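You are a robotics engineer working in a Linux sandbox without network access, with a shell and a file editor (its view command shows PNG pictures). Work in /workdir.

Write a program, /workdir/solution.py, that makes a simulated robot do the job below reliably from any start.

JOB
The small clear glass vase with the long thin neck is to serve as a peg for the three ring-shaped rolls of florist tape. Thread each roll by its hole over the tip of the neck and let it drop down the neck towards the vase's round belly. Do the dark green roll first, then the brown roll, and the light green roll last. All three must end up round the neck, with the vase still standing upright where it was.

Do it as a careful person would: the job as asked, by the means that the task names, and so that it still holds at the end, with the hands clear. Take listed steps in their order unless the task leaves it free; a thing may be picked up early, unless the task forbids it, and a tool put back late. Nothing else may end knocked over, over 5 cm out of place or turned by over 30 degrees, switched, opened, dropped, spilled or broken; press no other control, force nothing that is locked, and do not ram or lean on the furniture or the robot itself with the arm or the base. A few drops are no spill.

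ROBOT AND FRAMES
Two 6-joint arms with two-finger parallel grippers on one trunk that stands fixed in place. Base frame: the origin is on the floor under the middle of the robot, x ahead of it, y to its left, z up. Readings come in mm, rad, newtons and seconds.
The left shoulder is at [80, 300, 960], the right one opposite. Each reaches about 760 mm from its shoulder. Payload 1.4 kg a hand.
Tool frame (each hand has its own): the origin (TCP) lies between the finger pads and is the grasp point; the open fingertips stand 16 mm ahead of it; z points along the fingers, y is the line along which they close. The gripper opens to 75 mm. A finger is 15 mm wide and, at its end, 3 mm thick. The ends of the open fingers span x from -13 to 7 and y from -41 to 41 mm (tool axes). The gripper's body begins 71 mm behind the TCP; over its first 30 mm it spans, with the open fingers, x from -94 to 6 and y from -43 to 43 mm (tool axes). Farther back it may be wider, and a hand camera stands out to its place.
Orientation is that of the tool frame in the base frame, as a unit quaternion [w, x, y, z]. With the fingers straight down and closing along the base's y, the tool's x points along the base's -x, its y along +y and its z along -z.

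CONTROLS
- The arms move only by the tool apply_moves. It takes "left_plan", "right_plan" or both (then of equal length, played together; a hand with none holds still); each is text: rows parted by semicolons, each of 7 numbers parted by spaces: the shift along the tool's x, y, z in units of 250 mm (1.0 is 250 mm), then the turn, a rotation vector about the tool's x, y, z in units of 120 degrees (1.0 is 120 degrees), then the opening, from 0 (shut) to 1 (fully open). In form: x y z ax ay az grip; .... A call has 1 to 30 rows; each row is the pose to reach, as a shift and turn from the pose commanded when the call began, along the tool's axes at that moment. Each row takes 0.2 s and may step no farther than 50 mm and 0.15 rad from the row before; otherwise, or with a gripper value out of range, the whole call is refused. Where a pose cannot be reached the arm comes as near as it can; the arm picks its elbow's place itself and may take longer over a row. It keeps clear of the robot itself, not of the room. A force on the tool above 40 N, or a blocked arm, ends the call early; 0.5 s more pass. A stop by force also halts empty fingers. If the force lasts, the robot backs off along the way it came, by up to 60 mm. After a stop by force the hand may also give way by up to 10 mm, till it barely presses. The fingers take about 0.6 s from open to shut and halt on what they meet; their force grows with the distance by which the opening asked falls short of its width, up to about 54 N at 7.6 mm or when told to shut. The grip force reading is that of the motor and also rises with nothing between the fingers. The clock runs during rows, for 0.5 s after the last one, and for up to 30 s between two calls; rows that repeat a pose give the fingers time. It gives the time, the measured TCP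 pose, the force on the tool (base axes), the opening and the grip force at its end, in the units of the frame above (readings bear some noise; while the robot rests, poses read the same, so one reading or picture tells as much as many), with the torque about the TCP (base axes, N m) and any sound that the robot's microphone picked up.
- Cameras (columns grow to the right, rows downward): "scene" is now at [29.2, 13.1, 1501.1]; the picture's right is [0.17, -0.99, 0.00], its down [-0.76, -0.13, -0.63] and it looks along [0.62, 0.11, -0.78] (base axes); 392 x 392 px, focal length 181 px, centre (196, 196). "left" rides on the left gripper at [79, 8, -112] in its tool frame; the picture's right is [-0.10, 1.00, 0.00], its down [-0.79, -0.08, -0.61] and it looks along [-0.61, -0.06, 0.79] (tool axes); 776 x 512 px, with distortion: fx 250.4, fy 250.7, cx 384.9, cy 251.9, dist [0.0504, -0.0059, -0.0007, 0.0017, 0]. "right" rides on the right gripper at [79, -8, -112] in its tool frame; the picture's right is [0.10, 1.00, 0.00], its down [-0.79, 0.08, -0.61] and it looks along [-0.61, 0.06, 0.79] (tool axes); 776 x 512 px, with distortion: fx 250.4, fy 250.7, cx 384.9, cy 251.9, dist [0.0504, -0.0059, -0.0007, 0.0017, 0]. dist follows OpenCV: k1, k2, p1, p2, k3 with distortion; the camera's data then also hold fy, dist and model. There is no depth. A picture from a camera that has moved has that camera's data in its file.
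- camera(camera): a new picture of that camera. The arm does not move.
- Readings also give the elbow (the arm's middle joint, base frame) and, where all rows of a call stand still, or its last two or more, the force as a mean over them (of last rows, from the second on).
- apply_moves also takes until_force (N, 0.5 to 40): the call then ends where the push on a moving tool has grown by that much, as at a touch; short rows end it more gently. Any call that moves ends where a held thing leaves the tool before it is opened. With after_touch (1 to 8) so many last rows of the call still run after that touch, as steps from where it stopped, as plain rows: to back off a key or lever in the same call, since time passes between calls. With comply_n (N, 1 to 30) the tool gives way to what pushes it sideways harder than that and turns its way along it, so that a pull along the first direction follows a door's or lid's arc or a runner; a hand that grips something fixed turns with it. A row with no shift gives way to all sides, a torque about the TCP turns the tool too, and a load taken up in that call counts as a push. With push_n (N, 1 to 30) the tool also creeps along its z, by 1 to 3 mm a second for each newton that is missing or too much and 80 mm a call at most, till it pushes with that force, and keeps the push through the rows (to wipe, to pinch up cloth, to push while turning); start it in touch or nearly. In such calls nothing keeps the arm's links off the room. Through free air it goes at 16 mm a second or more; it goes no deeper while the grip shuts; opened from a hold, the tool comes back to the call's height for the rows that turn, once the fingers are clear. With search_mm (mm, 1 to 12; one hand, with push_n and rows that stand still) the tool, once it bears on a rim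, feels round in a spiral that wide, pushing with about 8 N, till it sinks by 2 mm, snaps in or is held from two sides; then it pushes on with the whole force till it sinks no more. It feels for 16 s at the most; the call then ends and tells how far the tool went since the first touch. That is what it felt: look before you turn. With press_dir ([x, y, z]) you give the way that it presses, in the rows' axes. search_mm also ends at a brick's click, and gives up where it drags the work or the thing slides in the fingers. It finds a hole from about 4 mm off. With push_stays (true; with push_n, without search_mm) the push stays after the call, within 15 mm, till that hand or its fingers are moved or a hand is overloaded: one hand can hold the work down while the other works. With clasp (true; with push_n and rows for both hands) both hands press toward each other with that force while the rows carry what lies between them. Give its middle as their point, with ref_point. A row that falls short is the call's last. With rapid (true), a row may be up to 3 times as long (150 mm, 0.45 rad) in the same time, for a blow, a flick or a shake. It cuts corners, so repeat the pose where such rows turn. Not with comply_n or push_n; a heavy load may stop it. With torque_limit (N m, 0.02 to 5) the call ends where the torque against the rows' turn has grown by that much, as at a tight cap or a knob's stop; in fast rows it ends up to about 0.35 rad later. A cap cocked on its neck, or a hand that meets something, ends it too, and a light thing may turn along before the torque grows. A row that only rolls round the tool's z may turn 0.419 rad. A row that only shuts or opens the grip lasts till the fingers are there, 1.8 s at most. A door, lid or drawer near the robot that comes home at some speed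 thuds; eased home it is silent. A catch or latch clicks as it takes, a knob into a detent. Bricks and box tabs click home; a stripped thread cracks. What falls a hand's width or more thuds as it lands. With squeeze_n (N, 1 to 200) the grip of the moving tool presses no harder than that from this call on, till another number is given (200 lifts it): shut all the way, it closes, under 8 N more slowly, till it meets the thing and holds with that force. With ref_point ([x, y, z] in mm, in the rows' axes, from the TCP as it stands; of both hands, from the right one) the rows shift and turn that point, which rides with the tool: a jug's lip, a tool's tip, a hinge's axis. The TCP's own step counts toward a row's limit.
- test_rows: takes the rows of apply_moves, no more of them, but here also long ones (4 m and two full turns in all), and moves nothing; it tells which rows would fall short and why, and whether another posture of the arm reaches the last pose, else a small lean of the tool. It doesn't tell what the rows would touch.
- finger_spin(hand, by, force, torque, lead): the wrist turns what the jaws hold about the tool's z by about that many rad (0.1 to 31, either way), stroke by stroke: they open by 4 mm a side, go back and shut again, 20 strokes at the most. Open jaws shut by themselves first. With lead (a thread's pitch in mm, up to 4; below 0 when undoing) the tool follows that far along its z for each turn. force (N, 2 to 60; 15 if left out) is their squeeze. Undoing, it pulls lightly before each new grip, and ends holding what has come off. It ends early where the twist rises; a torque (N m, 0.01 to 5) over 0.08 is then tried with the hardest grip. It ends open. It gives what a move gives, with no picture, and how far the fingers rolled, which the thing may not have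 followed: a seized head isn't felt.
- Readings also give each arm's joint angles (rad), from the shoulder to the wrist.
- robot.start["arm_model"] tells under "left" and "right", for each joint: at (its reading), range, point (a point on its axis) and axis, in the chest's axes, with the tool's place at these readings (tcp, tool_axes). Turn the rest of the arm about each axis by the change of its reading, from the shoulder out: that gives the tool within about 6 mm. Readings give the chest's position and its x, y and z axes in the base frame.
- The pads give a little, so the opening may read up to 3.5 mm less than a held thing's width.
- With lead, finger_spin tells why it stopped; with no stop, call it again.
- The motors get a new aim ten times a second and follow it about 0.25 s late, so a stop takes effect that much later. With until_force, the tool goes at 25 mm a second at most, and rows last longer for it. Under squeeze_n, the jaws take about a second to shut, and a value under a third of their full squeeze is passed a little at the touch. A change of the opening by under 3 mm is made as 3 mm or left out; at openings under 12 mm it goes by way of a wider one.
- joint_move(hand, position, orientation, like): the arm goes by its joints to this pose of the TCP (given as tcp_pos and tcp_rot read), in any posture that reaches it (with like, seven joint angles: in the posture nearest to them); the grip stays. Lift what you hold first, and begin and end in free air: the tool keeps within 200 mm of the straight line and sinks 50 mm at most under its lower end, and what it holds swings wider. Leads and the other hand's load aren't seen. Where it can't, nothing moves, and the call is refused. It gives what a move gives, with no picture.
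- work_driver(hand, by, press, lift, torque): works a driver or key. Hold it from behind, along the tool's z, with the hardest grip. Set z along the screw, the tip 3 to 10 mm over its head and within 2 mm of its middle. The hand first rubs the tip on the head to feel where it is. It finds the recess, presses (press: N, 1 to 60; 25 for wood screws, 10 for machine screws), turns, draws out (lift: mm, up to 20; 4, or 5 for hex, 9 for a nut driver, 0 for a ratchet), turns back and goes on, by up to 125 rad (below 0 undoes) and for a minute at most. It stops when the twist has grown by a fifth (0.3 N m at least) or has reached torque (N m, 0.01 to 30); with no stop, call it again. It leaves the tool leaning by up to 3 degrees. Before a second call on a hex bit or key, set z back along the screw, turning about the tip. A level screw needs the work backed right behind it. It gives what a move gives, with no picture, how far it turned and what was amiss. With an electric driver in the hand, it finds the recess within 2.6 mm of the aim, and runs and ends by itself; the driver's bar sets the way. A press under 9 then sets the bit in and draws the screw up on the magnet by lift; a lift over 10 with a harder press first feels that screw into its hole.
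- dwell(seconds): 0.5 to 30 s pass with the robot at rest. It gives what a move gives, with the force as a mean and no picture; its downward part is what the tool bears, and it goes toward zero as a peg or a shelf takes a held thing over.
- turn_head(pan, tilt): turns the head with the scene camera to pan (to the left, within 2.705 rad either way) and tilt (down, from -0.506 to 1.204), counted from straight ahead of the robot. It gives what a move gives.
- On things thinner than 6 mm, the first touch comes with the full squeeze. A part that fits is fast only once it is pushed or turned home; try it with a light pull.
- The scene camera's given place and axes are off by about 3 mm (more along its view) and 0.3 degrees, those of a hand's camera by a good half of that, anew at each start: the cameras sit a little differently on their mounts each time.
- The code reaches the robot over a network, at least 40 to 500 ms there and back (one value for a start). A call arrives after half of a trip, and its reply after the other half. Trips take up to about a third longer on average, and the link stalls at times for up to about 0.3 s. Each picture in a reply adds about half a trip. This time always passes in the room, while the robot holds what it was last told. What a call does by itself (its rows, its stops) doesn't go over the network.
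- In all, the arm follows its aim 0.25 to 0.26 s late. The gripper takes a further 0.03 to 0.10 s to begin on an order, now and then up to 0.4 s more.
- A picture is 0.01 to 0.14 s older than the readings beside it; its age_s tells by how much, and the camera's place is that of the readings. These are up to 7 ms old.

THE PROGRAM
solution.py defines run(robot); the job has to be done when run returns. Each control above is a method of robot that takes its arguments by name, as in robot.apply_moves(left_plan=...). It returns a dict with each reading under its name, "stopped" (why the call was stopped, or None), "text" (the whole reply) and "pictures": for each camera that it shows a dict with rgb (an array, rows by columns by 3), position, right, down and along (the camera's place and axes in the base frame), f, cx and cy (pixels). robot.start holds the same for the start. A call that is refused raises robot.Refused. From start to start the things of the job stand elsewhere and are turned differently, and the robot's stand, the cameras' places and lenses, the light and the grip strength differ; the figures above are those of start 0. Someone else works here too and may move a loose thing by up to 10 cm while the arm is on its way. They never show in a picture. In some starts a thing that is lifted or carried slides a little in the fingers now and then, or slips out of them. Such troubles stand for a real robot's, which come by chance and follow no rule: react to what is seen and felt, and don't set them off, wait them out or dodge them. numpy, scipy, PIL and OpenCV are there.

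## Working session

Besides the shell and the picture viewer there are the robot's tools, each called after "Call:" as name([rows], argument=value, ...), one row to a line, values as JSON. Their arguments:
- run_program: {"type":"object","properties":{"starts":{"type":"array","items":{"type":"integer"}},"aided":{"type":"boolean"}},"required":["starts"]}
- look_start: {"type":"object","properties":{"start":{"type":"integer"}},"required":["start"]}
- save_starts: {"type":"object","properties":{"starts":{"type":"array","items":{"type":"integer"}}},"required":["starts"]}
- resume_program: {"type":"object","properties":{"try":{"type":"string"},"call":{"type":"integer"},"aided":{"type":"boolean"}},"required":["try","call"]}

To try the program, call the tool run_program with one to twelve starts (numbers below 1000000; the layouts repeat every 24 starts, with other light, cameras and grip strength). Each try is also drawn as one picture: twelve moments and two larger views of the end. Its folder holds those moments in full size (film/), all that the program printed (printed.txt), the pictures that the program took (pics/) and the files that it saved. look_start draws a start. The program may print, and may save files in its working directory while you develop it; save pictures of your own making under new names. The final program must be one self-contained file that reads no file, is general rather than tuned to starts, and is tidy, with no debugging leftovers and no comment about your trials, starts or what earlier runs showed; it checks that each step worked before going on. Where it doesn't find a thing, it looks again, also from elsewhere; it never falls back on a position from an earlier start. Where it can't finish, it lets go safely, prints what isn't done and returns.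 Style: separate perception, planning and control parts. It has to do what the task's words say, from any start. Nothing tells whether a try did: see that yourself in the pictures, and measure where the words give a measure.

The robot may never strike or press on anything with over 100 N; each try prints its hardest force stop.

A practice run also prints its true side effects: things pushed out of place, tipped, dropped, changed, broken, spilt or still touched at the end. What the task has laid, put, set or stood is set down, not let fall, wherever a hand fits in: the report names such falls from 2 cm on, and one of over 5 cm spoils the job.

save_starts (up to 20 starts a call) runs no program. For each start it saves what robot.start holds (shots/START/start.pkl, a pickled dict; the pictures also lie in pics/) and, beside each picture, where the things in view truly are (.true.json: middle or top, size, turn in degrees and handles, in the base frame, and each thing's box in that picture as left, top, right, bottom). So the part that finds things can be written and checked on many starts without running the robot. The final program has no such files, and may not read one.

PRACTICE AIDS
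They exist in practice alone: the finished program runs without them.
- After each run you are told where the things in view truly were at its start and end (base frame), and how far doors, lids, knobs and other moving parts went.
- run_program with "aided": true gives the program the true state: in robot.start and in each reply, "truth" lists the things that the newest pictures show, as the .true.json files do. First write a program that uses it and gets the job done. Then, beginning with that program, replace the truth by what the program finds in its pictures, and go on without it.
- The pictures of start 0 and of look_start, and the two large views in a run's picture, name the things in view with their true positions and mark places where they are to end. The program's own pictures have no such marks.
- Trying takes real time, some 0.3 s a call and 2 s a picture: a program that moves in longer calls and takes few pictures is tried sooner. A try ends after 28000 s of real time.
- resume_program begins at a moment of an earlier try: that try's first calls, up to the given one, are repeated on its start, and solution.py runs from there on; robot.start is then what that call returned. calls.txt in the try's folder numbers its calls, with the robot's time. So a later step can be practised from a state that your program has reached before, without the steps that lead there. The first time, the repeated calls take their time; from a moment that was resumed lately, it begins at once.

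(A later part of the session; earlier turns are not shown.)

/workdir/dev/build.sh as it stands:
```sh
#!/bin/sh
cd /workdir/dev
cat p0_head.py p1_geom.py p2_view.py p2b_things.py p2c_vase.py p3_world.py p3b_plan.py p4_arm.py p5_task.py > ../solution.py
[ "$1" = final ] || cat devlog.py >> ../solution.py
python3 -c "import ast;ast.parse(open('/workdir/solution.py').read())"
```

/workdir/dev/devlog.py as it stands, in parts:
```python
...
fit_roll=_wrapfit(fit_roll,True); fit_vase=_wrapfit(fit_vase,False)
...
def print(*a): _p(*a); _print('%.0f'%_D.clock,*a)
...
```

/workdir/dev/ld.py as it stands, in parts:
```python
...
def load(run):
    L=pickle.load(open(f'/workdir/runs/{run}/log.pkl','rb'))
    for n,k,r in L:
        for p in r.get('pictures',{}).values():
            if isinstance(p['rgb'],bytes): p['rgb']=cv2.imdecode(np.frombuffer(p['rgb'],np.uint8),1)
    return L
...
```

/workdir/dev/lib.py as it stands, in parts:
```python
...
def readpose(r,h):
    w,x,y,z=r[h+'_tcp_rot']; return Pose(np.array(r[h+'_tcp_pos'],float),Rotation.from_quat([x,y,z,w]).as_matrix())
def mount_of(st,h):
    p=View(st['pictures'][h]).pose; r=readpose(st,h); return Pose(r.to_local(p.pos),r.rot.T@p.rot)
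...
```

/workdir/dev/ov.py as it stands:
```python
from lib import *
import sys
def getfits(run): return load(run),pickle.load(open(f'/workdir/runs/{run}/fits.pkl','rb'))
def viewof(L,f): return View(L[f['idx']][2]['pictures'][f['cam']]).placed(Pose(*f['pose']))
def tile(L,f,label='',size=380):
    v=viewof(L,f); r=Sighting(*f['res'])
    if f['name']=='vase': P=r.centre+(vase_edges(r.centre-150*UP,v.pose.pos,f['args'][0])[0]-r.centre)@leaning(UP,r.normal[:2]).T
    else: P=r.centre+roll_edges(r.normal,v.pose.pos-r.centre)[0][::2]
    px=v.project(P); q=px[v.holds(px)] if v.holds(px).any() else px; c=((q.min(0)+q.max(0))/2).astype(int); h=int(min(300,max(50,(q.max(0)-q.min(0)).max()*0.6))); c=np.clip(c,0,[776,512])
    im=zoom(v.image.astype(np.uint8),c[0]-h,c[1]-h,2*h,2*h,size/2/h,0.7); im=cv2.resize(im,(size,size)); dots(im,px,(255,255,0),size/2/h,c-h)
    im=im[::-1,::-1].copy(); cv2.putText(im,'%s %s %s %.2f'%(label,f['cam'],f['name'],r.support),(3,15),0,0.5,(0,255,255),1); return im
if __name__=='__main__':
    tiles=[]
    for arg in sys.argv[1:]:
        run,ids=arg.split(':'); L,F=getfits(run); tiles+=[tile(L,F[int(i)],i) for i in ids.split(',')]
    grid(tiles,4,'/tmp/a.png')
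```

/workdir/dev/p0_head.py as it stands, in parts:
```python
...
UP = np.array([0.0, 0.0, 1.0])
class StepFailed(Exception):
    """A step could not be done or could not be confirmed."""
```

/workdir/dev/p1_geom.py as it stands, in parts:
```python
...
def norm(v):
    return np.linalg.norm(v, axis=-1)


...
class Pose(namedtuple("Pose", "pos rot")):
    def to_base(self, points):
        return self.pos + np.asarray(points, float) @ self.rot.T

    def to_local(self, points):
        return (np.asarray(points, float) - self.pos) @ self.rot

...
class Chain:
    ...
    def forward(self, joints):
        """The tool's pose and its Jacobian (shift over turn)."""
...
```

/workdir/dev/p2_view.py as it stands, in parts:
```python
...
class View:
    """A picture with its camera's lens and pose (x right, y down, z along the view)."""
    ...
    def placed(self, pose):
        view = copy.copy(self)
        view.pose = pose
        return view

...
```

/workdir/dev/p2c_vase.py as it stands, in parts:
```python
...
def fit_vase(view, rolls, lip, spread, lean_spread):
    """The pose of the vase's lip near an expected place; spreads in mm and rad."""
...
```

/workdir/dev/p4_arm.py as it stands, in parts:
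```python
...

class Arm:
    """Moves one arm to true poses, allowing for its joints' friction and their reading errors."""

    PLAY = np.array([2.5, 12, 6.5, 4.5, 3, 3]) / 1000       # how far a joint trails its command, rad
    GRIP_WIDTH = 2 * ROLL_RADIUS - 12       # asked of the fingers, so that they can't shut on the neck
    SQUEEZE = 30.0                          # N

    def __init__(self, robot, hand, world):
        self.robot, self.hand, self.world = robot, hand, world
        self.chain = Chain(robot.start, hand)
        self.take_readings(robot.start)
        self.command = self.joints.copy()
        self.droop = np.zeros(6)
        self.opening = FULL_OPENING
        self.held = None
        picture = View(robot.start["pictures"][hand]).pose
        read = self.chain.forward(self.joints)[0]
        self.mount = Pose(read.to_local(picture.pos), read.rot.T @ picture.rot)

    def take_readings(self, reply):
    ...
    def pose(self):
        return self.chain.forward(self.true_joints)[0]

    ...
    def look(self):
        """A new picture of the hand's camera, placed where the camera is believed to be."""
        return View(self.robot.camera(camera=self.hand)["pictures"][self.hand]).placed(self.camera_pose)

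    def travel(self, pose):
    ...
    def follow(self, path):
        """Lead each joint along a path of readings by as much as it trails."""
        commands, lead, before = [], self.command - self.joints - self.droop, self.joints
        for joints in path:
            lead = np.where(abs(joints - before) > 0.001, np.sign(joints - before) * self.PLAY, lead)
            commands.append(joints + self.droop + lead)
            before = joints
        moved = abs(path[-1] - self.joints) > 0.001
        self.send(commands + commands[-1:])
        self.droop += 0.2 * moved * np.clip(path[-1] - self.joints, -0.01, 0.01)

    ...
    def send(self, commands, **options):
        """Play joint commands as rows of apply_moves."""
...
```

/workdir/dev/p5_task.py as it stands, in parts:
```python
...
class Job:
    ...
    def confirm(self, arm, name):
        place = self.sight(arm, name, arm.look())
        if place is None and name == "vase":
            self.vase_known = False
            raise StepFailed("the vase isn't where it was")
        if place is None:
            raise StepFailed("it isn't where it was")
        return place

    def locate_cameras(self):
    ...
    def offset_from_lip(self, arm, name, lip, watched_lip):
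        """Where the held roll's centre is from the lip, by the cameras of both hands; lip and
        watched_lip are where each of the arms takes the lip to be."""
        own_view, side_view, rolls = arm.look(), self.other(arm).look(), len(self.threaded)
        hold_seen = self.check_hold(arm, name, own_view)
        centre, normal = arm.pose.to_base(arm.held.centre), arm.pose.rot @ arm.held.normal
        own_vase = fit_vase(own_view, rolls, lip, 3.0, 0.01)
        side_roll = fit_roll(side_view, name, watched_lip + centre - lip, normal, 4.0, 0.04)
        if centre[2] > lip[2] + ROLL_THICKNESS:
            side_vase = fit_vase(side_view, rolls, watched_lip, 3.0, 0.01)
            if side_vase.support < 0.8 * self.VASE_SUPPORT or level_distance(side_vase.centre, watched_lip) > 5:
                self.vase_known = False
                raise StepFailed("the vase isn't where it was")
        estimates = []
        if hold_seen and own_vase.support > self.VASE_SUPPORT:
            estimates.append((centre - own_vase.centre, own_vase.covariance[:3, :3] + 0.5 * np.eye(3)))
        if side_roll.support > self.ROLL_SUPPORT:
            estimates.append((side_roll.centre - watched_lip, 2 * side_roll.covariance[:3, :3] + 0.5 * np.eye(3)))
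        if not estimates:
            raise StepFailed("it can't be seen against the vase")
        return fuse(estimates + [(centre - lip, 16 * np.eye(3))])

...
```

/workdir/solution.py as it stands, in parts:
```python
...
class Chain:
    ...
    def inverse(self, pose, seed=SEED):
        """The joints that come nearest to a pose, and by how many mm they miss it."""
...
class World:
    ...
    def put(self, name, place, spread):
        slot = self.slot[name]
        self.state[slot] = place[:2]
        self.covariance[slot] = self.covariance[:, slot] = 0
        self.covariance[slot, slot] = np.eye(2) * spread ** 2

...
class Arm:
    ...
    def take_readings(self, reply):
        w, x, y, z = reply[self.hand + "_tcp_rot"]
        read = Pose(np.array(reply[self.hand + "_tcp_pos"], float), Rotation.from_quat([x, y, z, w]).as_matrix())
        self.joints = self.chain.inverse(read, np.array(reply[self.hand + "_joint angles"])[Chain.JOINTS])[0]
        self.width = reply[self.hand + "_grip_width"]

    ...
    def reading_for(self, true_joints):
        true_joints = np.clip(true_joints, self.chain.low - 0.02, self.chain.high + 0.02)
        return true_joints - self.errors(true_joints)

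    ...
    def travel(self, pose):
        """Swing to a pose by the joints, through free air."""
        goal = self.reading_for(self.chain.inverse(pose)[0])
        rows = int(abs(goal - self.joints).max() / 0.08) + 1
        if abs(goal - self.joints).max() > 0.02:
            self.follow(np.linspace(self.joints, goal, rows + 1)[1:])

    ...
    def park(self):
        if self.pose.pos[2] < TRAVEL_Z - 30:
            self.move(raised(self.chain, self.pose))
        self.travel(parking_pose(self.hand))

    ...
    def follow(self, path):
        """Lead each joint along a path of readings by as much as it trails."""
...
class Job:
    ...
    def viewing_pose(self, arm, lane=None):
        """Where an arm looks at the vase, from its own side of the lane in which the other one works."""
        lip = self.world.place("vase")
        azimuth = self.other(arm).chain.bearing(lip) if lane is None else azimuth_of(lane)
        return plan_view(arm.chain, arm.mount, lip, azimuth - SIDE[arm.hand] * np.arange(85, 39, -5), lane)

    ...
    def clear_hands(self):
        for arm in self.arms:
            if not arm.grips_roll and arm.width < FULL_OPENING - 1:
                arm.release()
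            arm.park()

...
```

View /workdir/runs/012_start205/film.png

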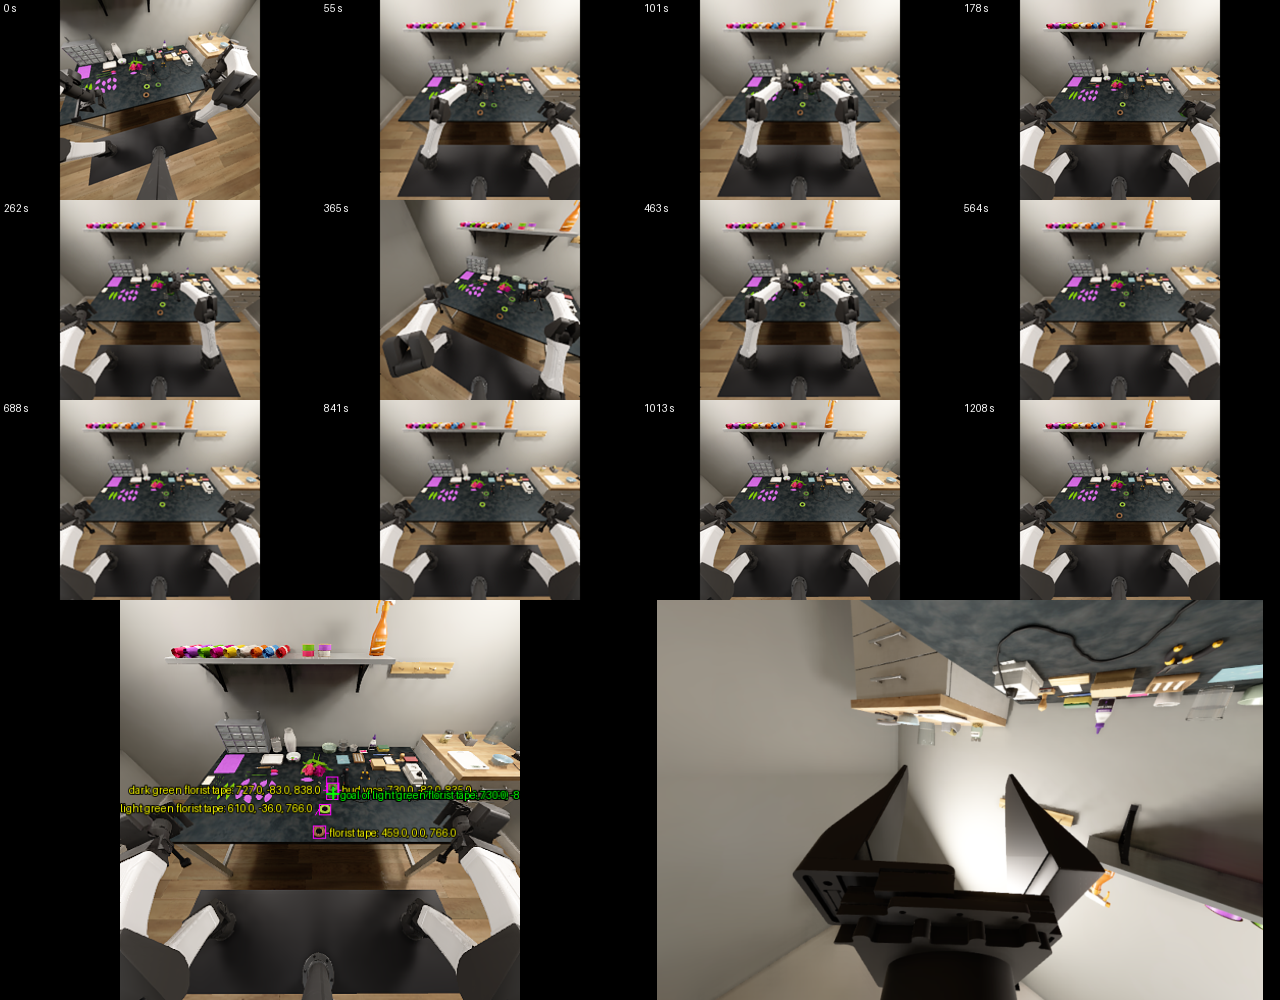

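```bash
cd /workdir/dev; python3 ov.py 012_start205:24,34,40,41,53,59,77,105,118,119,121,57; cat ../runs/012_start205/trace.txt | cut -c1-170 | tail -n +121
```

```text
585.8   fit 123 sight right vase sup 0.55 d [-2.4  4.6  1.2] n [0.3 0.2] err [-3.4  1.4  1.2]
603.2 check_hold True 126 sup 0.66 [ 7.3  0.1 15.3] pitch 57.7 ny 0.3
603.2   fit 127 sight right vase sup 0.50 d [ 3.6 -3.  -0.7] n [-0.8 -0.2] err [ 0.7 -4.1 -0.7]
603.2   fit 128 sight left vase sup 0.05 d [ 3.3 -1.5  3.6] n [-1.1 -0.9] err [ 0.7 -3.9  3.6]
603.2 Trouble with the brown roll: the vase isn't where it was.
615.7 find_rolls ('light green', array([608., -30.]))
637.9   fit 129 sight left vase sup 0.22 d [ 8.8 -5.6 -4.8] n [2.3 1.4] err [ 7.8 -9.6 -4.8]
669.6   fit 130 sight left vase sup 0.56 d [ 7.8 -1.7 -3.5] n [ 0.3 -0.1] err [ 3.8 -8.7 -3.5]
681.4   fit 131 sight right vase sup 0.60 d [-4.3 10.3 -5.7] n [-0.8 -1.5] err [-1.9  2.8 -5.7]
699.3 check_hold True 134 sup 0.64 [ 7.3  0.  15.3] pitch 57.9 ny 0.3
699.3   fit 135 sight right vase sup 0.54 d [ 2.3 -2.6  0.8] n [-0.1  0.2] err [ 0.1 -5.9  0.8]
699.3   fit 136 sight left vase sup -0.12 d [-4.7  2.2 -2.9] n [ 0.6 -1.6] err [-6.7 -2.1 -2.9]
699.3 Trouble with the brown roll: the vase isn't where it was.
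712.0 find_rolls ('light green', array([608., -30.]))
716.1   fit 138 sight left light green sup 0.71 d [  0.  -12.5   1.4] n [ 0.2 -0.2] err [-2.  -6.5  1.4]
718.6   fit 140 sight left light green sup 0.70 d [ 1.2  1.3 -0.7] n [ 0.4 -0.5] err [ 1.3  3.9 -0.7]
726.2   fit 142 sight right light green sup 0.60 d [ 0.7 -7.4  0.6] n [1.7 1.1] err [ 2.6 -5.5  0.6]
728.7   fit 144 sight right light green sup 0.76 d [-4.2 -3.6  1.4] n [-0.6 -0.4] err [ 0.1 -0.3  1.4]
754.3   fit 145 sight left vase sup 0.58 d [ 4.9 -5.4 -6.1] n [1.1 0.2] err [ 3.9 -3.4 -6.1]
765.5   fit 146 sight right vase sup 0.54 d [-3.6  8.4 -5.3] n [-0.6 -1. ] err [-0.3  7.5 -5.3]
782.7 check_hold True 149 sup 0.66 [ 7.3  0.1 15.2] pitch 57.9 ny 0.3
782.7   fit 150 sight right vase sup 0.55 d [ 0.2 -3.2  0.9] n [-1.3  0.2] err [-1.2 -2.4  0.9]
782.7   fit 151 sight left vase sup -0.14 d [ 1.1 -1.1 -3.1] n [ 0.8 -0.1] err [-0.8 -1.5 -3.1]
782.7 Trouble with the brown roll: the vase isn't where it was.
795.5 find_rolls ('light green', array([608., -30.]))
817.6   fit 152 sight left vase sup 0.10 d [-6.1 -0.7  6.5] n [ 1.2 -0.1] err [-7.1 -4.7  6.5]
849.1   fit 153 sight left vase sup 0.51 d [11.7 -4.4  2.1] n [-0.8  0.3] err [ 7.7 -8.4  2.1]
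860.3   fit 154 sight right vase sup 0.44 d [-3.   2.6  2.6] n [ 2.6 -2.5] err [ 2.  -4.4  2.6]
860.3 learn REJECTED vase
891.6   fit 155 sight left vase sup 0.33 d [-3.1  1.2 -2. ] n [-1.8  1. ] err [-124.1   48.2   -2. ]
901.8   fit 156 sight right vase sup 0.28 d [-6.2 -4.8 -7.3] n [-1.  -1.5] err [-130.5   43.    -7.3]
908.0 Trouble with the brown roll: the vase isn't to be seen.
909.2 find_rolls ('light green', array([608., -30.]))
931.3   fit 157 sight left vase sup 0.25 d [-5.3 -0.3 -6.1] n [-1.   0.8] err [-6.3 -1.3 -6.1]
963.1   fit 158 sight left vase sup 0.10 d [ 6.  -2.4 -1.4] n [-2.  -0.2] err [ 2.  -3.4 -1.4]
994.8   fit 159 sight left vase sup 0.31 d [1.9 0.4 0.5] n [0.2 0.9] err [-122.1   50.4    0.5]
1005.0   fit 160 sight right vase sup 0.27 d [-5.8 -6.2 -6. ] n [ 0.4 -0.8] err [-127.    43.5   -6. ]
1011.3 Trouble with the brown roll: the vase isn't to be seen.
1012.5 find_rolls ('light green', array([608., -30.]))
1016.8   fit 162 sight left light green sup 0.72 d [-4.9 -3.7  3.9] n [ 0.7 -0.9] err [-6.9  2.3  3.9]
1019.1   fit 164 sight left light green sup 0.70 d [ 1.3  1.6 -0.4] n [ 0.5 -0.5] err [ 0.6  5.4 -0.4]
1026.8   fit 166 sight right light green sup 0.61 d [-6.4 -6.3  2.7] n [2.2 1.1] err [-5.  -3.2  2.7]
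1029.3   fit 168 sight right light green sup 0.78 d [-4.  -4.8  4.1] n [-0.4 -0.4] err [-1.  -0.7  4.1]
1054.5   fit 169 sight left vase sup 0.55 d [ 6.  -6.8  2.9] n [0.7 0.2] err [ 5.  -4.8  2.9]
1065.7   fit 170 sight right vase sup 0.49 d [-7.2  9.6 -0.9] n [-0.2 -0.3] err [-2.2  6.9 -0.9]
1082.8 check_hold True 173 sup 0.66 [ 7.6 -0.  15. ] pitch 58.2 ny 0.4
1082.8   fit 174 sight right vase sup 0.55 d [ 1.4 -4.2  0.8] n [-0.3  0.2] err [ 1.7 -4.1  0.8]
1082.8   fit 175 sight left vase sup 0.03 d [3.  0.  1.8] n [-1.2 -0.5] err [ 3.2 -1.1  1.8]
1082.8 Trouble with the brown roll: the vase isn't where it was.
1095.7 find_rolls ('light green', array([608., -30.]))
1118.0   fit 176 sight left vase sup 0.19 d [ 2.  -5.  -9.7] n [-0.   1.5] err [ 1.  -6.  -9.7]
1149.4   fit 177 sight left vase sup 0.57 d [ 1.8 -2.6 -5.6] n [ 1.5 -0.6] err [ 0.8 -3.6 -5.6]
1161.3   fit 178 sight right vase sup 0.59 d [-1.   4.8 -6.4] n [-0.9 -1.6] err [-0.   2.1 -6.4]
1178.7 check_hold True 181 sup 0.62 [ 7.7  0.1 15.1] pitch 57.5 ny 0.1
1178.7   fit 182 sight right vase sup 0.53 d [ 2.4 -4.3 -0. ] n [-1.1 -0.1] err [ 0.7 -6.2 -0. ]
1178.7   fit 183 sight left vase sup 0.06 d [ 3.1 -0.9  3.9] n [-1.5 -0.1] err [ 1.1 -4.6  3.9]
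1178.7 Trouble with the brown roll: the vase isn't where it was.
1198.0 settle right miss [-0.1  0.4  0.7] [-0.2  0.1  0.3] F [0.2, -0.3, 2.3] call 448
1199.7 release right 74.5 call 449
1201.3 lay_down right
1207.7 Not threaded: brown, light green.
```

View /tmp/a.png

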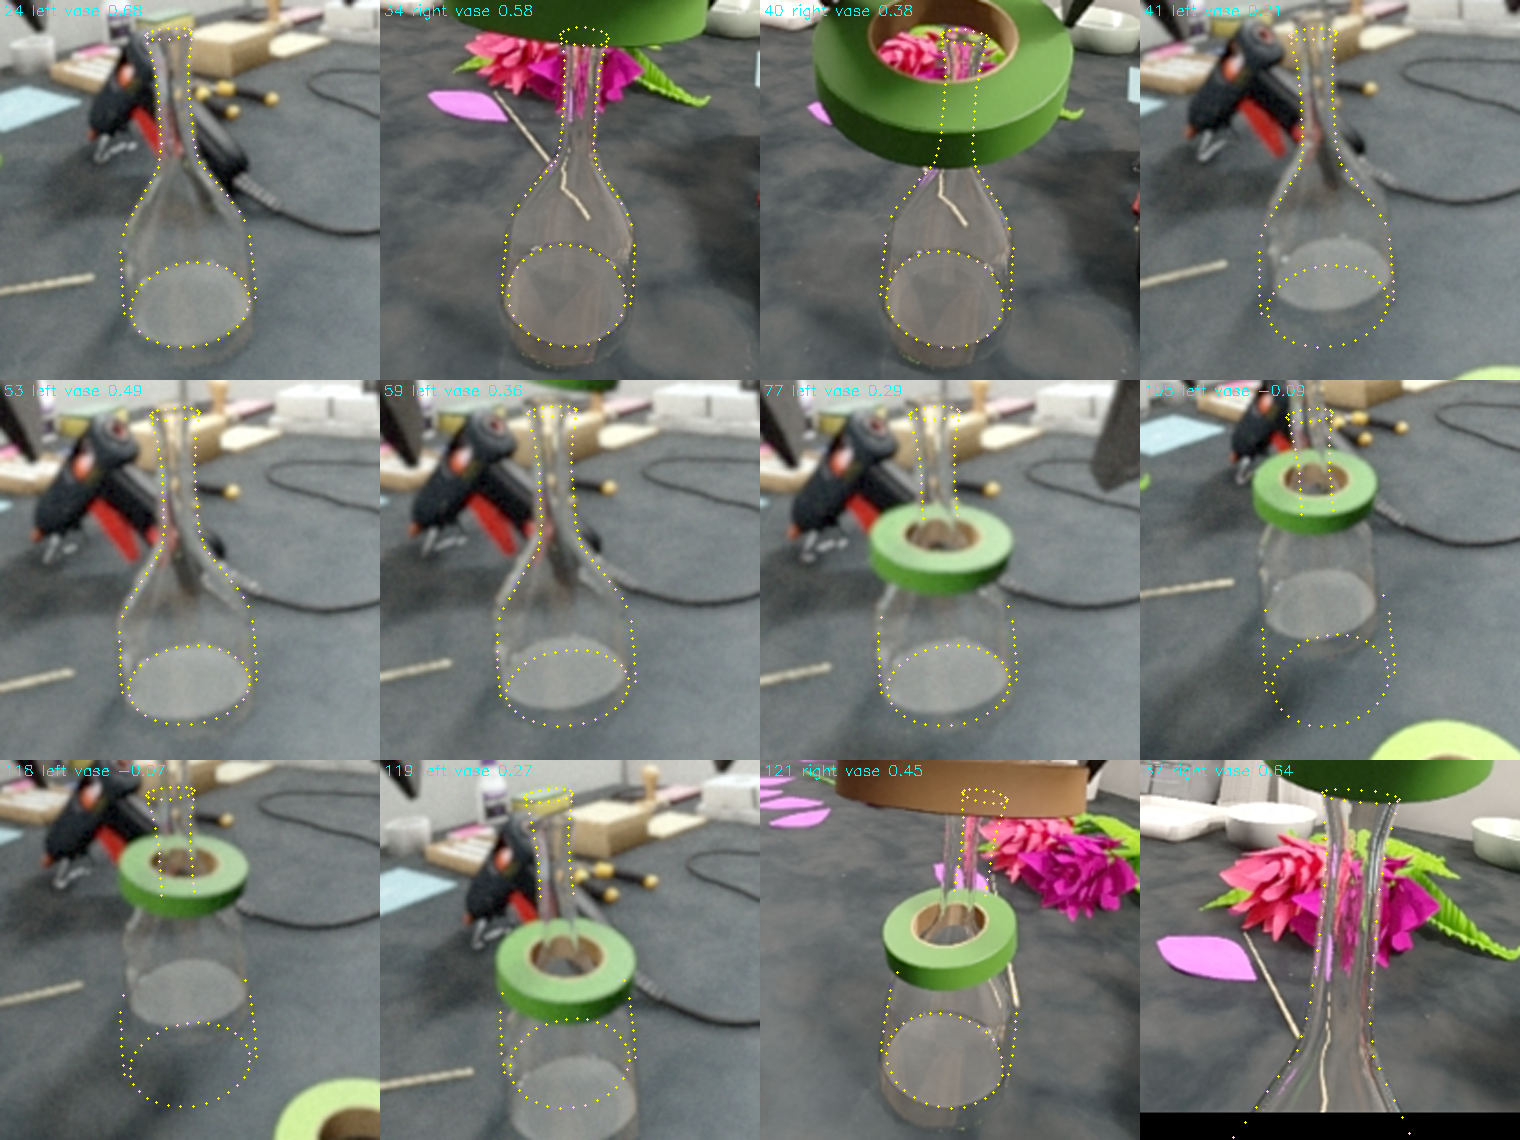

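```bash
cd /workdir/dev; cat lib.py; cat > k1.py <<'E'
from ov import *
np.set_printoptions(precision=3,suppress=True,linewidth=200)
L,F=getfits('012_start205')
for i in [24,35,41,42,53,59,77,103,105,118,119,120,122,128,129,130,136]:
    f=F[i]; idx=f['idx']; r=L[idx][2]; p=r['pictures'][f['cam']]
    j=max(k for k in range(idx) if L[k][0]=='apply_moves' and 'left_plan' in L[k][1]); m=L[j][2]
    v=View(p); P=Pose(*f['pose'])
    print(i,idx,j,'sup %.2f'%f['res'][3],'read cam',v.pose.pos.round(0),'pitch %.1f'%np.degrees(np.arcsin(v.pose.rot[2,2])),'believed',P.pos.round(0),'%.1f'%np.degrees(np.arcsin(P.rot[2,2])),np.array(m['left_joint angles']),m['clock'],p.get('age_s'))
print(L[idx][2].keys(), L[idx][2]['text'])
E
python3 k1.py
```

```text
from ld import *
import time
exec(''.join(open('/workdir/dev/'+f).read() for f in ['p0_head.py','p1_geom.py','p2_view.py','p2b_things.py','p2c_vase.py','p3_world.py','p3b_plan.py']))
def readpose(r,h):
    w,x,y,z=r[h+'_tcp_rot']; return Pose(np.array(r[h+'_tcp_pos'],float),Rotation.from_quat([x,y,z,w]).as_matrix())
def mount_of(st,h):
    p=View(st['pictures'][h]).pose; r=readpose(st,h); return Pose(r.to_local(p.pos),r.rot.T@p.rot)
def dots(im,px,col,sc=1,o=(0,0),r=1):
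    for p in np.reshape(px,(-1,2)): cv2.circle(im,tuple(int(v) for v in np.clip((p-o+0.5)*sc,-9999,9999)),r,col,-1)
def zoom(rgb,x0,y0,w,h,sc,gamma=1):
    pad=cv2.copyMakeBorder(rgb,400,400,400,400,0)
    c=pad[y0+400:y0+400+h,x0+400:x0+400+w]; c=(255*(c/255.)**gamma).astype(np.uint8)
    return cv2.resize(c,None,fx=sc,fy=sc,interpolation=cv2.INTER_CUBIC)
class OffArm:
    def __init__(s,st,h,W): s.hand=h; s.chain=Chain(st,h); s.mount=mount_of(st,h); s.W=W
    def at(s,r): s.joints=s.chain.inverse(readpose(r,s.hand),np.array(r[s.hand+'_joint angles'])[Chain.JOINTS])[0]
    def cam(s):
        p=s.chain.forward(s.joints+s.W.joint_errors(s.hand,s.chain.forward(s.joints)[1]))[0]
        return Pose(p.to_base(s.mount.pos),p.rot@s.mount.rot)
def calibrated(run,truth=True,verbose=False):
    st,S=shots(run); T=layout(num(run)); W=World(); A={h:OffArm(st,h,W) for h in HANDS}
    for k in ROLLS: W.put(k,T[k],0.3 if truth else 6)
    W.put('vase',T['vase'],0.3 if truth else 6)
    for tag,c,p,last in S[:2]: A[c].mount=locate_camera(View(p),A[c].mount,c)
    for tag,c,p,last in S:
        if tag not in('survey','survey2','observe'): continue
        a=A[c]; a.at(last); v=View(p)
        for k in ROLLS:
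            sp=W.spread(a,k); w=v.placed(a.cam())
            if not w.holds(w.project(W.place(k))): continue
            f=fit_roll(w,k,W.place(k),UP,np.hypot(sp[:3],3),np.hypot(sp[3:].max(),0.02))
            ok=f.support>0.3 and W.learn(a,k,f)
            if verbose: print(run,tag,c,k,round(f.support,2),ok,sp*[1,1,1,57,57],W.last[0]*[1,1,1,57,57],round(W.last[1]))
    return st,S,T,W,A
24 24 23 sup 0.68 read cam [520. 113. 968.] pitch -8.4 believed [519. 106. 986.] -4.7 [ 0.436  1.012  0.     0.621  0.761  1.388 -0.229] 55.1 0.133
35 57 56 sup 0.63 read cam [517. 113. 968.] pitch -9.5 believed [518. 105. 983.] -5.7 [ 0.438  1.021  0.     0.593  0.794  1.391 -0.222] 135.7 0.117
41 67 64 sup 0.21 read cam [538. 165. 970.] pitch -8.9 believed [540. 157. 985.] -5.1 [ 0.346  0.991  0.     0.635  0.834  1.206 -0.422] 165.3 0.13
42 79 78 sup 0.64 read cam [514. 113. 972.] pitch -9.1 believed [516. 105. 988.] -5.0 [ 0.44   0.995  0.     0.627  0.778  1.391 -0.22 ] 200.3 0.106
53 112 109 sup 0.49 read cam [539. 165. 964.] pitch -10.5 believed [539. 157. 978.] -7.0 [ 0.346  1.054  0.     0.534  0.913  1.208 -0.426] 267.9 0.106
59 117 109 sup 0.36 read cam [538. 165. 962.] pitch -10.6 believed [538. 157. 979.] -7.4 [ 0.346  1.054  0.     0.534  0.913  1.208 -0.426] 267.9 0.131
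77 135 109 sup 0.29 read cam [538. 165. 962.] pitch -10.6 believed [538. 157. 979.] -7.4 [ 0.346  1.054  0.     0.534  0.913  1.208 -0.426] 267.9 0.126
103 160 159 sup 0.40 read cam [520. 114. 971.] pitch -8.7 believed [517. 106. 988.] -5.2 [ 0.438  1.014  0.     0.597  0.784  1.389 -0.234] 353.6 0.122
105 184 183 sup -0.09 read cam [515. 113. 965.] pitch -9.3 believed [516. 105. 985.] -4.9 [ 0.442  0.991  0.     0.658  0.747  1.388 -0.227] 416.1 0.132
118 207 204 sup -0.07 read cam [535. 168. 962.] pitch -9.6 believed [537. 160. 988.] -5.1 [ 0.342  0.988  0.     0.641  0.834  1.201 -0.429] 463.1 0.12
119 219 218 sup 0.27 read cam [521. 114. 957.] pitch -10.5 believed [519. 107. 976.] -6.9 [ 0.435  1.068  0.     0.55   0.819  1.382 -0.23 ] 497.7 0.127
120 228 227 sup 0.58 read cam [516. 109. 963.] pitch -9.2 believed [516. 102. 982.] -5.2 [ 0.445  1.009  0.     0.637  0.756  1.389 -0.227] 529.3 0.128
122 240 239 sup 0.58 read cam [518. 113. 966.] pitch -9.8 believed [517. 105. 982.] -6.1 [ 0.44   1.033  0.     0.583  0.799  1.389 -0.23 ] 574.2 0.116
128 250 247 sup 0.05 read cam [539. 168. 970.] pitch -8.8 believed [539. 160. 987.] -5.1 [ 0.339  0.997  0.     0.623  0.846  1.197 -0.429] 603.2 0.123
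129 262 261 sup 0.22 read cam [518. 114. 968.] pitch -10.0 believed [517. 105. 986.] -6.1 [ 0.438  1.044  0.     0.548  0.829  1.389 -0.23 ] 637.9 0.108
130 271 270 sup 0.56 read cam [517. 110. 968.] pitch -9.3 believed [516. 101. 984.] -5.2 [ 0.443  1.021  0.     0.599  0.787  1.388 -0.225] 669.6 0.107
136 281 278 sup -0.12 read cam [539. 167. 966.] pitch -9.4 believed [541. 159. 984.] -5.2 [ 0.339  1.016  0.     0.595  0.855  1.199 -0.429] 699.3 0.117
dict_keys(['stopped', 'text', 'taken', 'truth', 'pictures']) taken
```

```bash
cd /workdir/dev; cat > k2.py <<'E'
from ov import *
np.set_printoptions(precision=3,suppress=True,linewidth=200)
L,F=getfits('012_start205')
tiles=[]
for i in [24,35,41,42,53,59,77,103,105,118,119,120,122,128,129,130,136,145,151,152]:
    f=F[i]; idx=f['idx']; r=L[idx][2]; p=r['pictures'][f['cam']]
    j=max(k for k in range(idx) if L[k][0]=='apply_moves' and 'left_plan' in L[k][1]); m=L[j][2]
    v=View(p); P=Pose(*f['pose']); lip=f['truth']
    best=max((fit_vase(v.placed(P),f['args'][0],lip+dz*UP,6.,0.02) for dz in (-30,-15,0,15,30)),key=lambda s:s.support)
    inread=v.pose.to_base(P.to_local(best.centre-75*UP))-(lip-75*UP)
    print(i,idx,j,'sup %.2f'%best.support,(best.centre-lip).round(0),np.degrees(best.normal[:2]).round(1),'in read frame',inread.round(0),np.array(m['left_joint angles']),m['left_wrist_force'], (v.pose.pos-readpose(m,'left').to_base(mount_of(L[0][2],'left').pos)).round(1))
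E
python3 k2.py; python3 - <<'E'
import pickle
L=pickle.load(open('/workdir/runs/012_start205/log.pkl','rb'))
for k in (23,183,218):
    print(L[k][1]['left_plan'].split(';')[-4:], len(L[k][1]['left_plan'].split(';')), L[k][2]['clock']-L[k-1][2].get('clock',0)); print(L[k][2]['text'])
E
```

```text
24 24 23 sup 0.68 [ 2. -5.  9.] [ 0.7 -0.5] in read frame [  0.  13. -26.] [ 0.436  1.012  0.     0.621  0.761  1.388 -0.229] [-5.0, 2.3, 0.2] [-0.1 -0.2  2. ]
35 57 56 sup 0.64 [ 3. -6. -7.] [ 0.8 -0.3] in read frame [ -1.  13. -40.] [ 0.438  1.021  0.     0.593  0.794  1.391 -0.222] [8.1, -3.2, 3.2] [-0.5  0.1  0.1]
41 67 64 sup 0.54 [ 4. -9. 17.] [-0.1 -0.7] in read frame [  0.  10. -19.] [ 0.346  0.991  0.     0.635  0.834  1.206 -0.422] [6.5, -2.6, 1.3] [-0.7  0.4  0.2]
42 79 78 sup 0.64 [ 6. -9.  8.] [-0.2 -0.3] in read frame [  1.  11. -28.] [ 0.44   0.995  0.     0.627  0.778  1.391 -0.22 ] [5.6, -3.0, 3.2] [-1.  -0.4 -0.8]
53 112 109 sup 0.51 [  6. -13.   7.] [-0.4 -0. ] in read frame [  4.   5. -26.] [ 0.346  1.054  0.     0.534  0.913  1.208 -0.426] [9.3, -2.6, 2.2] [ 1.  -0.6 -1. ]
59 117 109 sup 0.53 [  6. -11.  15.] [-0.3 -0.3] in read frame [  5.   6. -19.] [ 0.346  1.054  0.     0.534  0.913  1.208 -0.426] [9.3, -2.6, 2.2] [ 0.8 -0.3 -2.2]
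77 135 109 sup 0.46 [  8. -14.  12.] [-0.7  0.1] in read frame [  7.   3. -23.] [ 0.346  1.054  0.     0.534  0.913  1.208 -0.426] [9.3, -2.6, 2.2] [ 0.7 -0.3 -2.1]
103 160 159 sup 0.40 [-1. -2. -6.] [ 1.5 -0.5] in read frame [ -3.  15. -40.] [ 0.438  1.014  0.     0.597  0.784  1.389 -0.234] [5.6, -2.8, 3.7] [-0.4  0.3  0.2]
105 184 183 sup 0.62 [10. -8. 23.] [-0.2 -0.1] in read frame [  4.  10. -20.] [ 0.442  0.991  0.     0.658  0.747  1.388 -0.227] [8.5, -3.4, 1.7] [-2.1  0.8 -2.3]
118 207 204 sup 0.46 [ 10. -14.  26.] [-1.7  0.3] in read frame [  2.   4. -26.] [ 0.342  0.988  0.     0.641  0.834  1.201 -0.429] [4.4, -1.2, 3.1] [-3.2  1.4 -8.2]
119 219 218 sup 0.47 [ -4.  -4. -33.] [1.2 0.1] in read frame [ -6.  14. -69.] [ 0.435  1.068  0.     0.55   0.819  1.382 -0.23 ] [9.8, -5.2, 2.3] [ 0.7 -0.6  0.5]
120 228 227 sup 0.60 [ 5. -5. 10.] [ 0.2 -0.3] in read frame [  1.  12. -28.] [ 0.445  1.009  0.     0.637  0.756  1.389 -0.227] [4.8, -2.0, 1.9] [-1.2 -0.6 -0.8]
122 240 239 sup 0.59 [  2.  -6. -11.] [ 0.7 -0.3] in read frame [ -2.  13. -45.] [ 0.44   1.033  0.     0.583  0.799  1.389 -0.23 ] [9.1, -3.7, 3.0] [-0.3  0.1  0.5]
128 250 247 sup 0.55 [ 3. -8. 18.] [-0.  -0.8] in read frame [  0.   9. -19.] [ 0.339  0.997  0.     0.623  0.846  1.197 -0.429] [1.6, -0.6, 1.8] [-0.4 -0.2 -0.6]
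129 262 261 sup 0.51 [ -2.  -7. -30.] [0.9 0.2] in read frame [ -7.  14. -67.] [ 0.438  1.044  0.     0.548  0.829  1.389 -0.23 ] [3.5, -1.7, 3.5] [ 0.6  0.6 -1. ]
130 271 270 sup 0.58 [-2. -4.  5.] [ 1.5 -1.1] in read frame [ -6.  16. -31.] [ 0.443  1.021  0.     0.599  0.787  1.388 -0.225] [1.7, 0.2, 1.9] [-0.6  0.7  0. ]
136 281 278 sup 0.48 [  7. -13.  19.] [-1.4 -0.1] in read frame [  2.   6. -22.] [ 0.339  1.016  0.     0.595  0.855  1.199 -0.429] [-1.6, 0.0, 0.7] [-1.6 -0.1 -0.7]
145 303 302 sup 0.58 [ 3. -3. -6.] [1.  0.3] in read frame [ -2.  14. -42.] [ 0.436  1.018  0.     0.599  0.792  1.388 -0.243] [6.7, -2.6, 3.5] [-1.   0.2 -0. ]
151 313 310 sup 0.49 [ 5. -6. 20.] [-0.7 -0.4] in read frame [  2.   8. -21.] [ 0.344  1.012  0.     0.611  0.852  1.203 -0.429] [-5.9, 0.7, 0.2] [-0.6  0.   0.9]
152 325 324 sup 0.21 [ -2.  -1. -28.] [1.7 0.9] in read frame [ -7.  16. -66.] [ 0.445  1.091  0.     0.508  0.848  1.391 -0.22 ] [10.5, -4.8, 2.3] [ 0.1 -0.2  0.5]
[' 0.253685 -2.076954 -0.179280 0.518842 0.117728 0.372740 1.000000', ' 0.335798 -2.150916 -0.242064 0.542130 0.121678 0.391766 1.000000', ' 0.422746 -2.217318 -0.308948 0.565282 0.125535 0.410910 1.000000', ' 0.422746 -2.217318 -0.308948 0.565282 0.125535 0.410910 1.000000'] 24 7.899999999999999
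clock: 55.1
left_tcp_pos: [616.0, 17.7, 940.0]
left_tcp_rot: [0.353, 0.335, 0.865, -0.123]
left_wrist_force: [-5.0, 2.3, 0.2]
left_moment: [-0.02, -0.07, 0.08]
left_grip_width: 74.9
left_grasp_force: 0.1
left_joint angles: [0.436, 1.012, 0.0, 0.621, 0.761, 1.388, -0.229]
left_elbow: [281.0, 197.0, 1100.1]
right_tcp_pos: [341.3, -498.9, 1022.2]
right_tcp_rot: [0.526, 0.298, 0.777, -0.177]
right_wrist_force: [1.9, -0.9, 0.0]
right_moment: [0.01, 0.03, 0.06]
right_grip_width: 74.9
right_grasp_force: 0.1
right_joint angles: [-0.574, -0.513, 0.0, 2.461, 0.019, 1.679, 0.087]
right_elbow: [-32.0, -240.0, 1190.0]
left joints allow a turn about the tool's z of: [1.745, -2.269]
chest position: [-0.0, 0.1, 959.9]
chest axes: [[1.0, 0.0, 0.0], [0.0, 1.0, 0.0], [0.0, 0.0, 1.0]]
head pan, tilt: [0.002, 0.848]
[' 0.255667 -2.066759 -0.186572 0.517636 0.117398 0.373179 1.000000', ' 0.336346 -2.141216 -0.249474 0.540936 0.121164 0.392150 1.000000', ' 0.421827 -2.208340 -0.316451 0.564103 0.124838 0.411238 1.000000', ' 0.421827 -2.208340 -0.316451 0.564103 0.124838 0.411238 1.000000'] 24 5.800000000000011
clock: 416.1
left_tcp_pos: [612.7, 16.5, 940.3]
left_tcp_rot: [0.351, 0.336, 0.865, -0.123]
left_wrist_force: [8.5, -3.4, 1.7]
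left_moment: [0.0, 0.01, 0.03]
left_grip_width: 74.9
left_grasp_force: 0.0
left_joint angles: [0.442, 0.991, 0.0, 0.658, 0.747, 1.388, -0.227]
left_elbow: [278.0, 197.0, 1105.0]
right_tcp_pos: [342.8, -498.2, 1022.6]
right_tcp_rot: [0.528, 0.299, 0.776, -0.174]
right_wrist_force: [2.5, -1.7, 1.4]
right_moment: [0.04, 0.05, 0.02]
right_grip_width: 74.9
right_grasp_force: 0.1
right_joint angles: [-0.574, -0.513, 0.0, 2.463, 0.014, 1.674, 0.093]
right_elbow: [-32.1, -241.0, 1190.0]
left joints allow a turn about the tool's z of: [1.745, -2.269]
chest position: [-0.0, 0.1, 959.9]
chest axes: [[1.0, 0.0, 0.0], [0.0, 1.0, 0.0], [0.0, 0.0, 1.0]]
head pan, tilt: [-0.401, 0.848]
[' 0.255176 -2.076740 -0.176865 0.518770 0.117408 0.372876 1.000000', ' 0.336910 -2.150666 -0.239846 0.542067 0.121260 0.391879 1.000000', ' 0.423443 -2.217077 -0.306911 0.565229 0.125019 0.410999 1.000000', ' 0.423443 -2.217077 -0.306911 0.565229 0.125019 0.410999 1.000000'] 24 7.300000000000011
clock: 497.7
left_tcp_pos: [614.7, 19.5, 925.3]
left_tcp_rot: [0.333, 0.335, 0.873, -0.123]
left_wrist_force: [9.8, -5.2, 2.3]
left_moment: [0.09, 0.11, 0.05]
left_grip_width: 74.9
left_grasp_force: 0.1
left_joint angles: [0.435, 1.068, 0.0, 0.55, 0.819, 1.382, -0.23]
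left_elbow: [288.0, 194.0, 1087.0]
right_tcp_pos: [342.1, -498.4, 1023.3]
right_tcp_rot: [0.526, 0.3, 0.776, -0.174]
right_wrist_force: [1.4, -1.1, 1.1]
right_moment: [-0.01, 0.06, 0.04]
right_grip_width: 64.7
right_grasp_force: 25.7
right_joint angles: [-0.574, -0.511, 0.0, 2.456, 0.024, 1.676, 0.094]
right_elbow: [-32.2, -240.8, 1190.0]
left joints allow a turn about the tool's z of: [1.745, -2.269]
chest position: [-0.0, 0.1, 959.9]
chest axes: [[1.0, 0.0, 0.0], [0.0, 1.0, 0.0], [0.0, 0.0, 1.0]]
head pan, tilt: [-0.002, 0.848]
```

```bash
cd /workdir/dev; cp ../solution.py sol_keep_012.py; ./build.sh final; cat >> ../solution.py <<'E'

def run(robot):
    np.set_printoptions(precision=1,suppress=True,linewidth=200)
    job=Job(robot); job.clear_hands(); job.world.put('vase',np.array([730.,-83.]),5)
    arm=job.arms[0]; pose=job.viewing_pose(arm)
    def watch(tag):
        z=[arm.pose.pos-pose.pos]
        for _ in range(6):
            arm.take_readings(robot.dwell(seconds=0.5)); z.append(arm.pose.pos-pose.pos)
        print(tag,'z',np.array(z)[:,2],'x',np.array(z)[:,0])
    def eased(pose,peak,kind):
        goal=arm.reading_for(arm.chain.inverse(pose)[0]); d=abs(goal-arm.joints).max()
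        if kind=='cos':
            rows=int(d/peak*np.pi/2)+2; s=(1-np.cos(np.pi*np.arange(1,rows+1)/rows))/2
        else:
            n=int(d/peak)+1; s=np.cumsum(np.convolve(np.ones(n),np.ones(kind))); s/=s[-1]
        arm.follow(arm.joints+s[:,None]*(goal-arm.joints))
    for rep in range(2):
        arm.travel(pose); watch('plain'); arm.park()
        eased(pose,0.1,'cos'); watch('cos'); arm.park()
        eased(pose,0.08,4); watch('box4'); arm.park()
        eased(pose,0.08,7); watch('box7'); arm.park()
E
```

```text
(no output)
```

Call:
run_program(starts=[205,204], aided=true)

```text
start 205: the program ran to its end; ended at 168 s after 68 calls; force stops 0; side effects: none; picture: runs/013_start205/film.png
truly, at the start (base frame, mm): dark green florist tape middle [598.0, -172.0, 766.0], turned -161.0 degrees; bud vase middle [730.0, -83.0, 835.0], turned 133.0 degrees; florist tape middle [497.0, -6.0, 766.0], turned 116.0 degrees; light green florist tape middle [610.0, -36.0, 766.0], turned -132.0 degrees
truly, at the end (base frame, mm): dark green florist tape middle [598.0, -172.0, 766.0], turned -161.0 degrees; bud vase middle [730.0, -83.0, 835.0], turned 133.0 degrees; florist tape middle [497.0, -6.0, 766.0], turned 116.0 degrees; light green florist tape middle [610.0, -36.0, 766.0], turned -132.0 degrees
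plain z [7.4 3.6 3.4 3.4 3.2 2.8 2.7] x [-0.3 -1.  -0.9 -0.9 -0.9 -1.  -1. ]
cos z [-2.1 -2.1 -2.1 -2.1 -2.2 -2.2 -2.2] x [-0.  -0.1 -0.1 -0.1 -0.1 -0.1 -0.2]
box4 z [ 3.6 -0.6 -0.7 -0.8 -0.9 -1.  -1.1] x [2.1 0.8 0.7 0.7 0.7 0.7 0.6]
box7 z [-1.4 -1.6 -1.8 -1.9 -2.  -4.6 -4.7] x [1.2 1.1 1.  1.  0.7 0.4 0.4]
plain z [ 1.9 -0.  -0.2 -0.3 -0.4 -0.8 -0.9] x [ 0.5 -0.4 -0.5 -0.5 -0.5 -0.8 -0.8]
cos z [-1.6 -1.7 -1.8 -1.9 -2.  -2.1 -2.2] x [-1.1 -1.1 -1.1 -1.2 -1.2 -1.1 -1.2]
box4 z [ 0.1 -3.8 -4.  -4.1 -4.2 -4.3 -4.2] x [2.7 1.3 1.2 1.2 1.1 1.1 1. ]
box7 z [ 0.8  0.6  0.4 -0.1 -0.3 -0.5 -0.5] x [1.  1.  0.9 1.1 1.1 1.  0.8]

start 204: the program ran to its end; ended at 161 s after 68 calls; force stops 0; side effects: none; picture: runs/013_start204/film.png
truly, at the start (base frame, mm): dark green florist tape middle [537.0, -163.0, 766.0], turned 59.0 degrees; bud vase middle [699.0, -39.0, 835.0], turned -167.0 degrees; florist tape middle [529.0, -19.0, 766.0], turned -55.0 degrees; light green florist tape middle [594.0, 109.0, 766.0], turned 111.0 degrees
truly, at the end (base frame, mm): dark green florist tape middle [537.0, -163.0, 766.0], turned 59.0 degrees; bud vase middle [699.0, -39.0, 835.0], turned -167.0 degrees; florist tape middle [529.0, -19.0, 766.0], turned -55.0 degrees; light green florist tape middle [594.0, 109.0, 766.0], turned 111.0 degrees
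plain z [-0.1 -0.   0.1  0.1  0.1  0.1  0.2] x [-4.5 -4.4 -4.3 -4.3 -4.3 -4.3 -4.3]
cos z [-2.9 -3.  -3.  -3.  -3.  -3.  -3.1] x [-0.2 -0.2 -0.2 -0.2 -0.2 -0.2 -0.2]
box4 z [-2.  -2.3 -2.3 -2.3 -2.4 -2.4 -2.5] x [-0.6 -0.7 -0.7 -0.8 -0.8 -0.8 -0.8]
box7 z [-2.7 -2.7 -2.7 -2.6 -2.6 -2.6 -2.6] x [1.4 1.4 1.4 1.3 1.3 1.3 1.3]
plain z [-1.9 -2.3 -2.4 -2.6 -2.7 -2.8 -2.8] x [0.5 0.2 0.2 0.2 0.2 0.1 0.1]
cos z [-3.  -3.  -3.1 -3.2 -3.3 -3.3 -3.6] x [0.9 0.9 0.9 0.9 0.9 0.8 1. ]
box4 z [-1.1 -1.1 -1.2 -1.2 -1.3 -1.4 -1.5] x [1.  1.  0.9 0.9 0.9 0.8 0.8]
box7 z [-2.6 -3.  -3.  -3.  -3.1 -3.1 -3. ] x [-1.1 -1.2 -1.2 -1.2 -1.3 -1.3 -1.2]
```

```bash
cd /workdir/dev; python3 - <<'E'
import re
def sub(f,a,b):
    s=open(f).read(); assert s.count(a)==1,(f,a,s.count(a)); open(f,'w').write(s.replace(a,b))
sub('p4_arm.py','''class Arm:
''','''def eased(path):
    """The rows of a path after its first point, spaced so that the soft arm isn't set swinging."""
    rows = int(1.3 * (len(path) - 1)) + 1
    at = (len(path) - 1) * (1 - np.cos(np.pi * np.arange(1, rows + 1) / rows)) / 2
    return list(np.array([np.interp(at, np.arange(len(path)), values) for values in np.transpose(path)]).T)


class Arm:
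''')
sub('p4_arm.py','''        self.mount = Pose(read.to_local(picture.pos), read.rot.T @ picture.rot)
''','''        self.mount = self.given_mount = Pose(read.to_local(picture.pos), read.rot.T @ picture.rot)
''')
sub('p4_arm.py','''        """A new picture of the hand's camera, placed where the camera is believed to be."""
        return View(self.robot.camera(camera=self.hand)["pictures"][self.hand]).placed(self.camera_pose)
''','''        """A picture of the hand's camera at rest, placed where the camera is believed to be."""
        for _ in range(4):
            view = View(self.robot.camera(camera=self.hand)["pictures"][self.hand])
            if norm(view.pose.pos - self.chain.forward(self.joints)[0].to_base(self.given_mount.pos)) < 0.7:
                break
            self.take_readings(self.robot.dwell(seconds=0.5))
        return view.placed(self.camera_pose)
''')
sub('p4_arm.py','self.send(commands + commands[-1:])','self.send(eased([self.command] + commands) + commands[-1:])')
sub('p5_task.py','''        side_roll = fit_roll(side_view, name, watched_lip + centre - lip, normal, 4.0, 0.04)
        if centre[2]''','''        if centre[2]''')
sub('p5_task.py','''                raise StepFailed("the vase isn't where it was")
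        estimates = []
''','''                raise StepFailed("the vase isn't where it was")
            watched_lip += 0.6 * (side_vase.centre - watched_lip)
        side_roll = fit_roll(side_view, name, watched_lip + centre - lip, normal, 4.0, 0.04)
        estimates = []
''')
E
./build.sh
```

```text
(no output)
```

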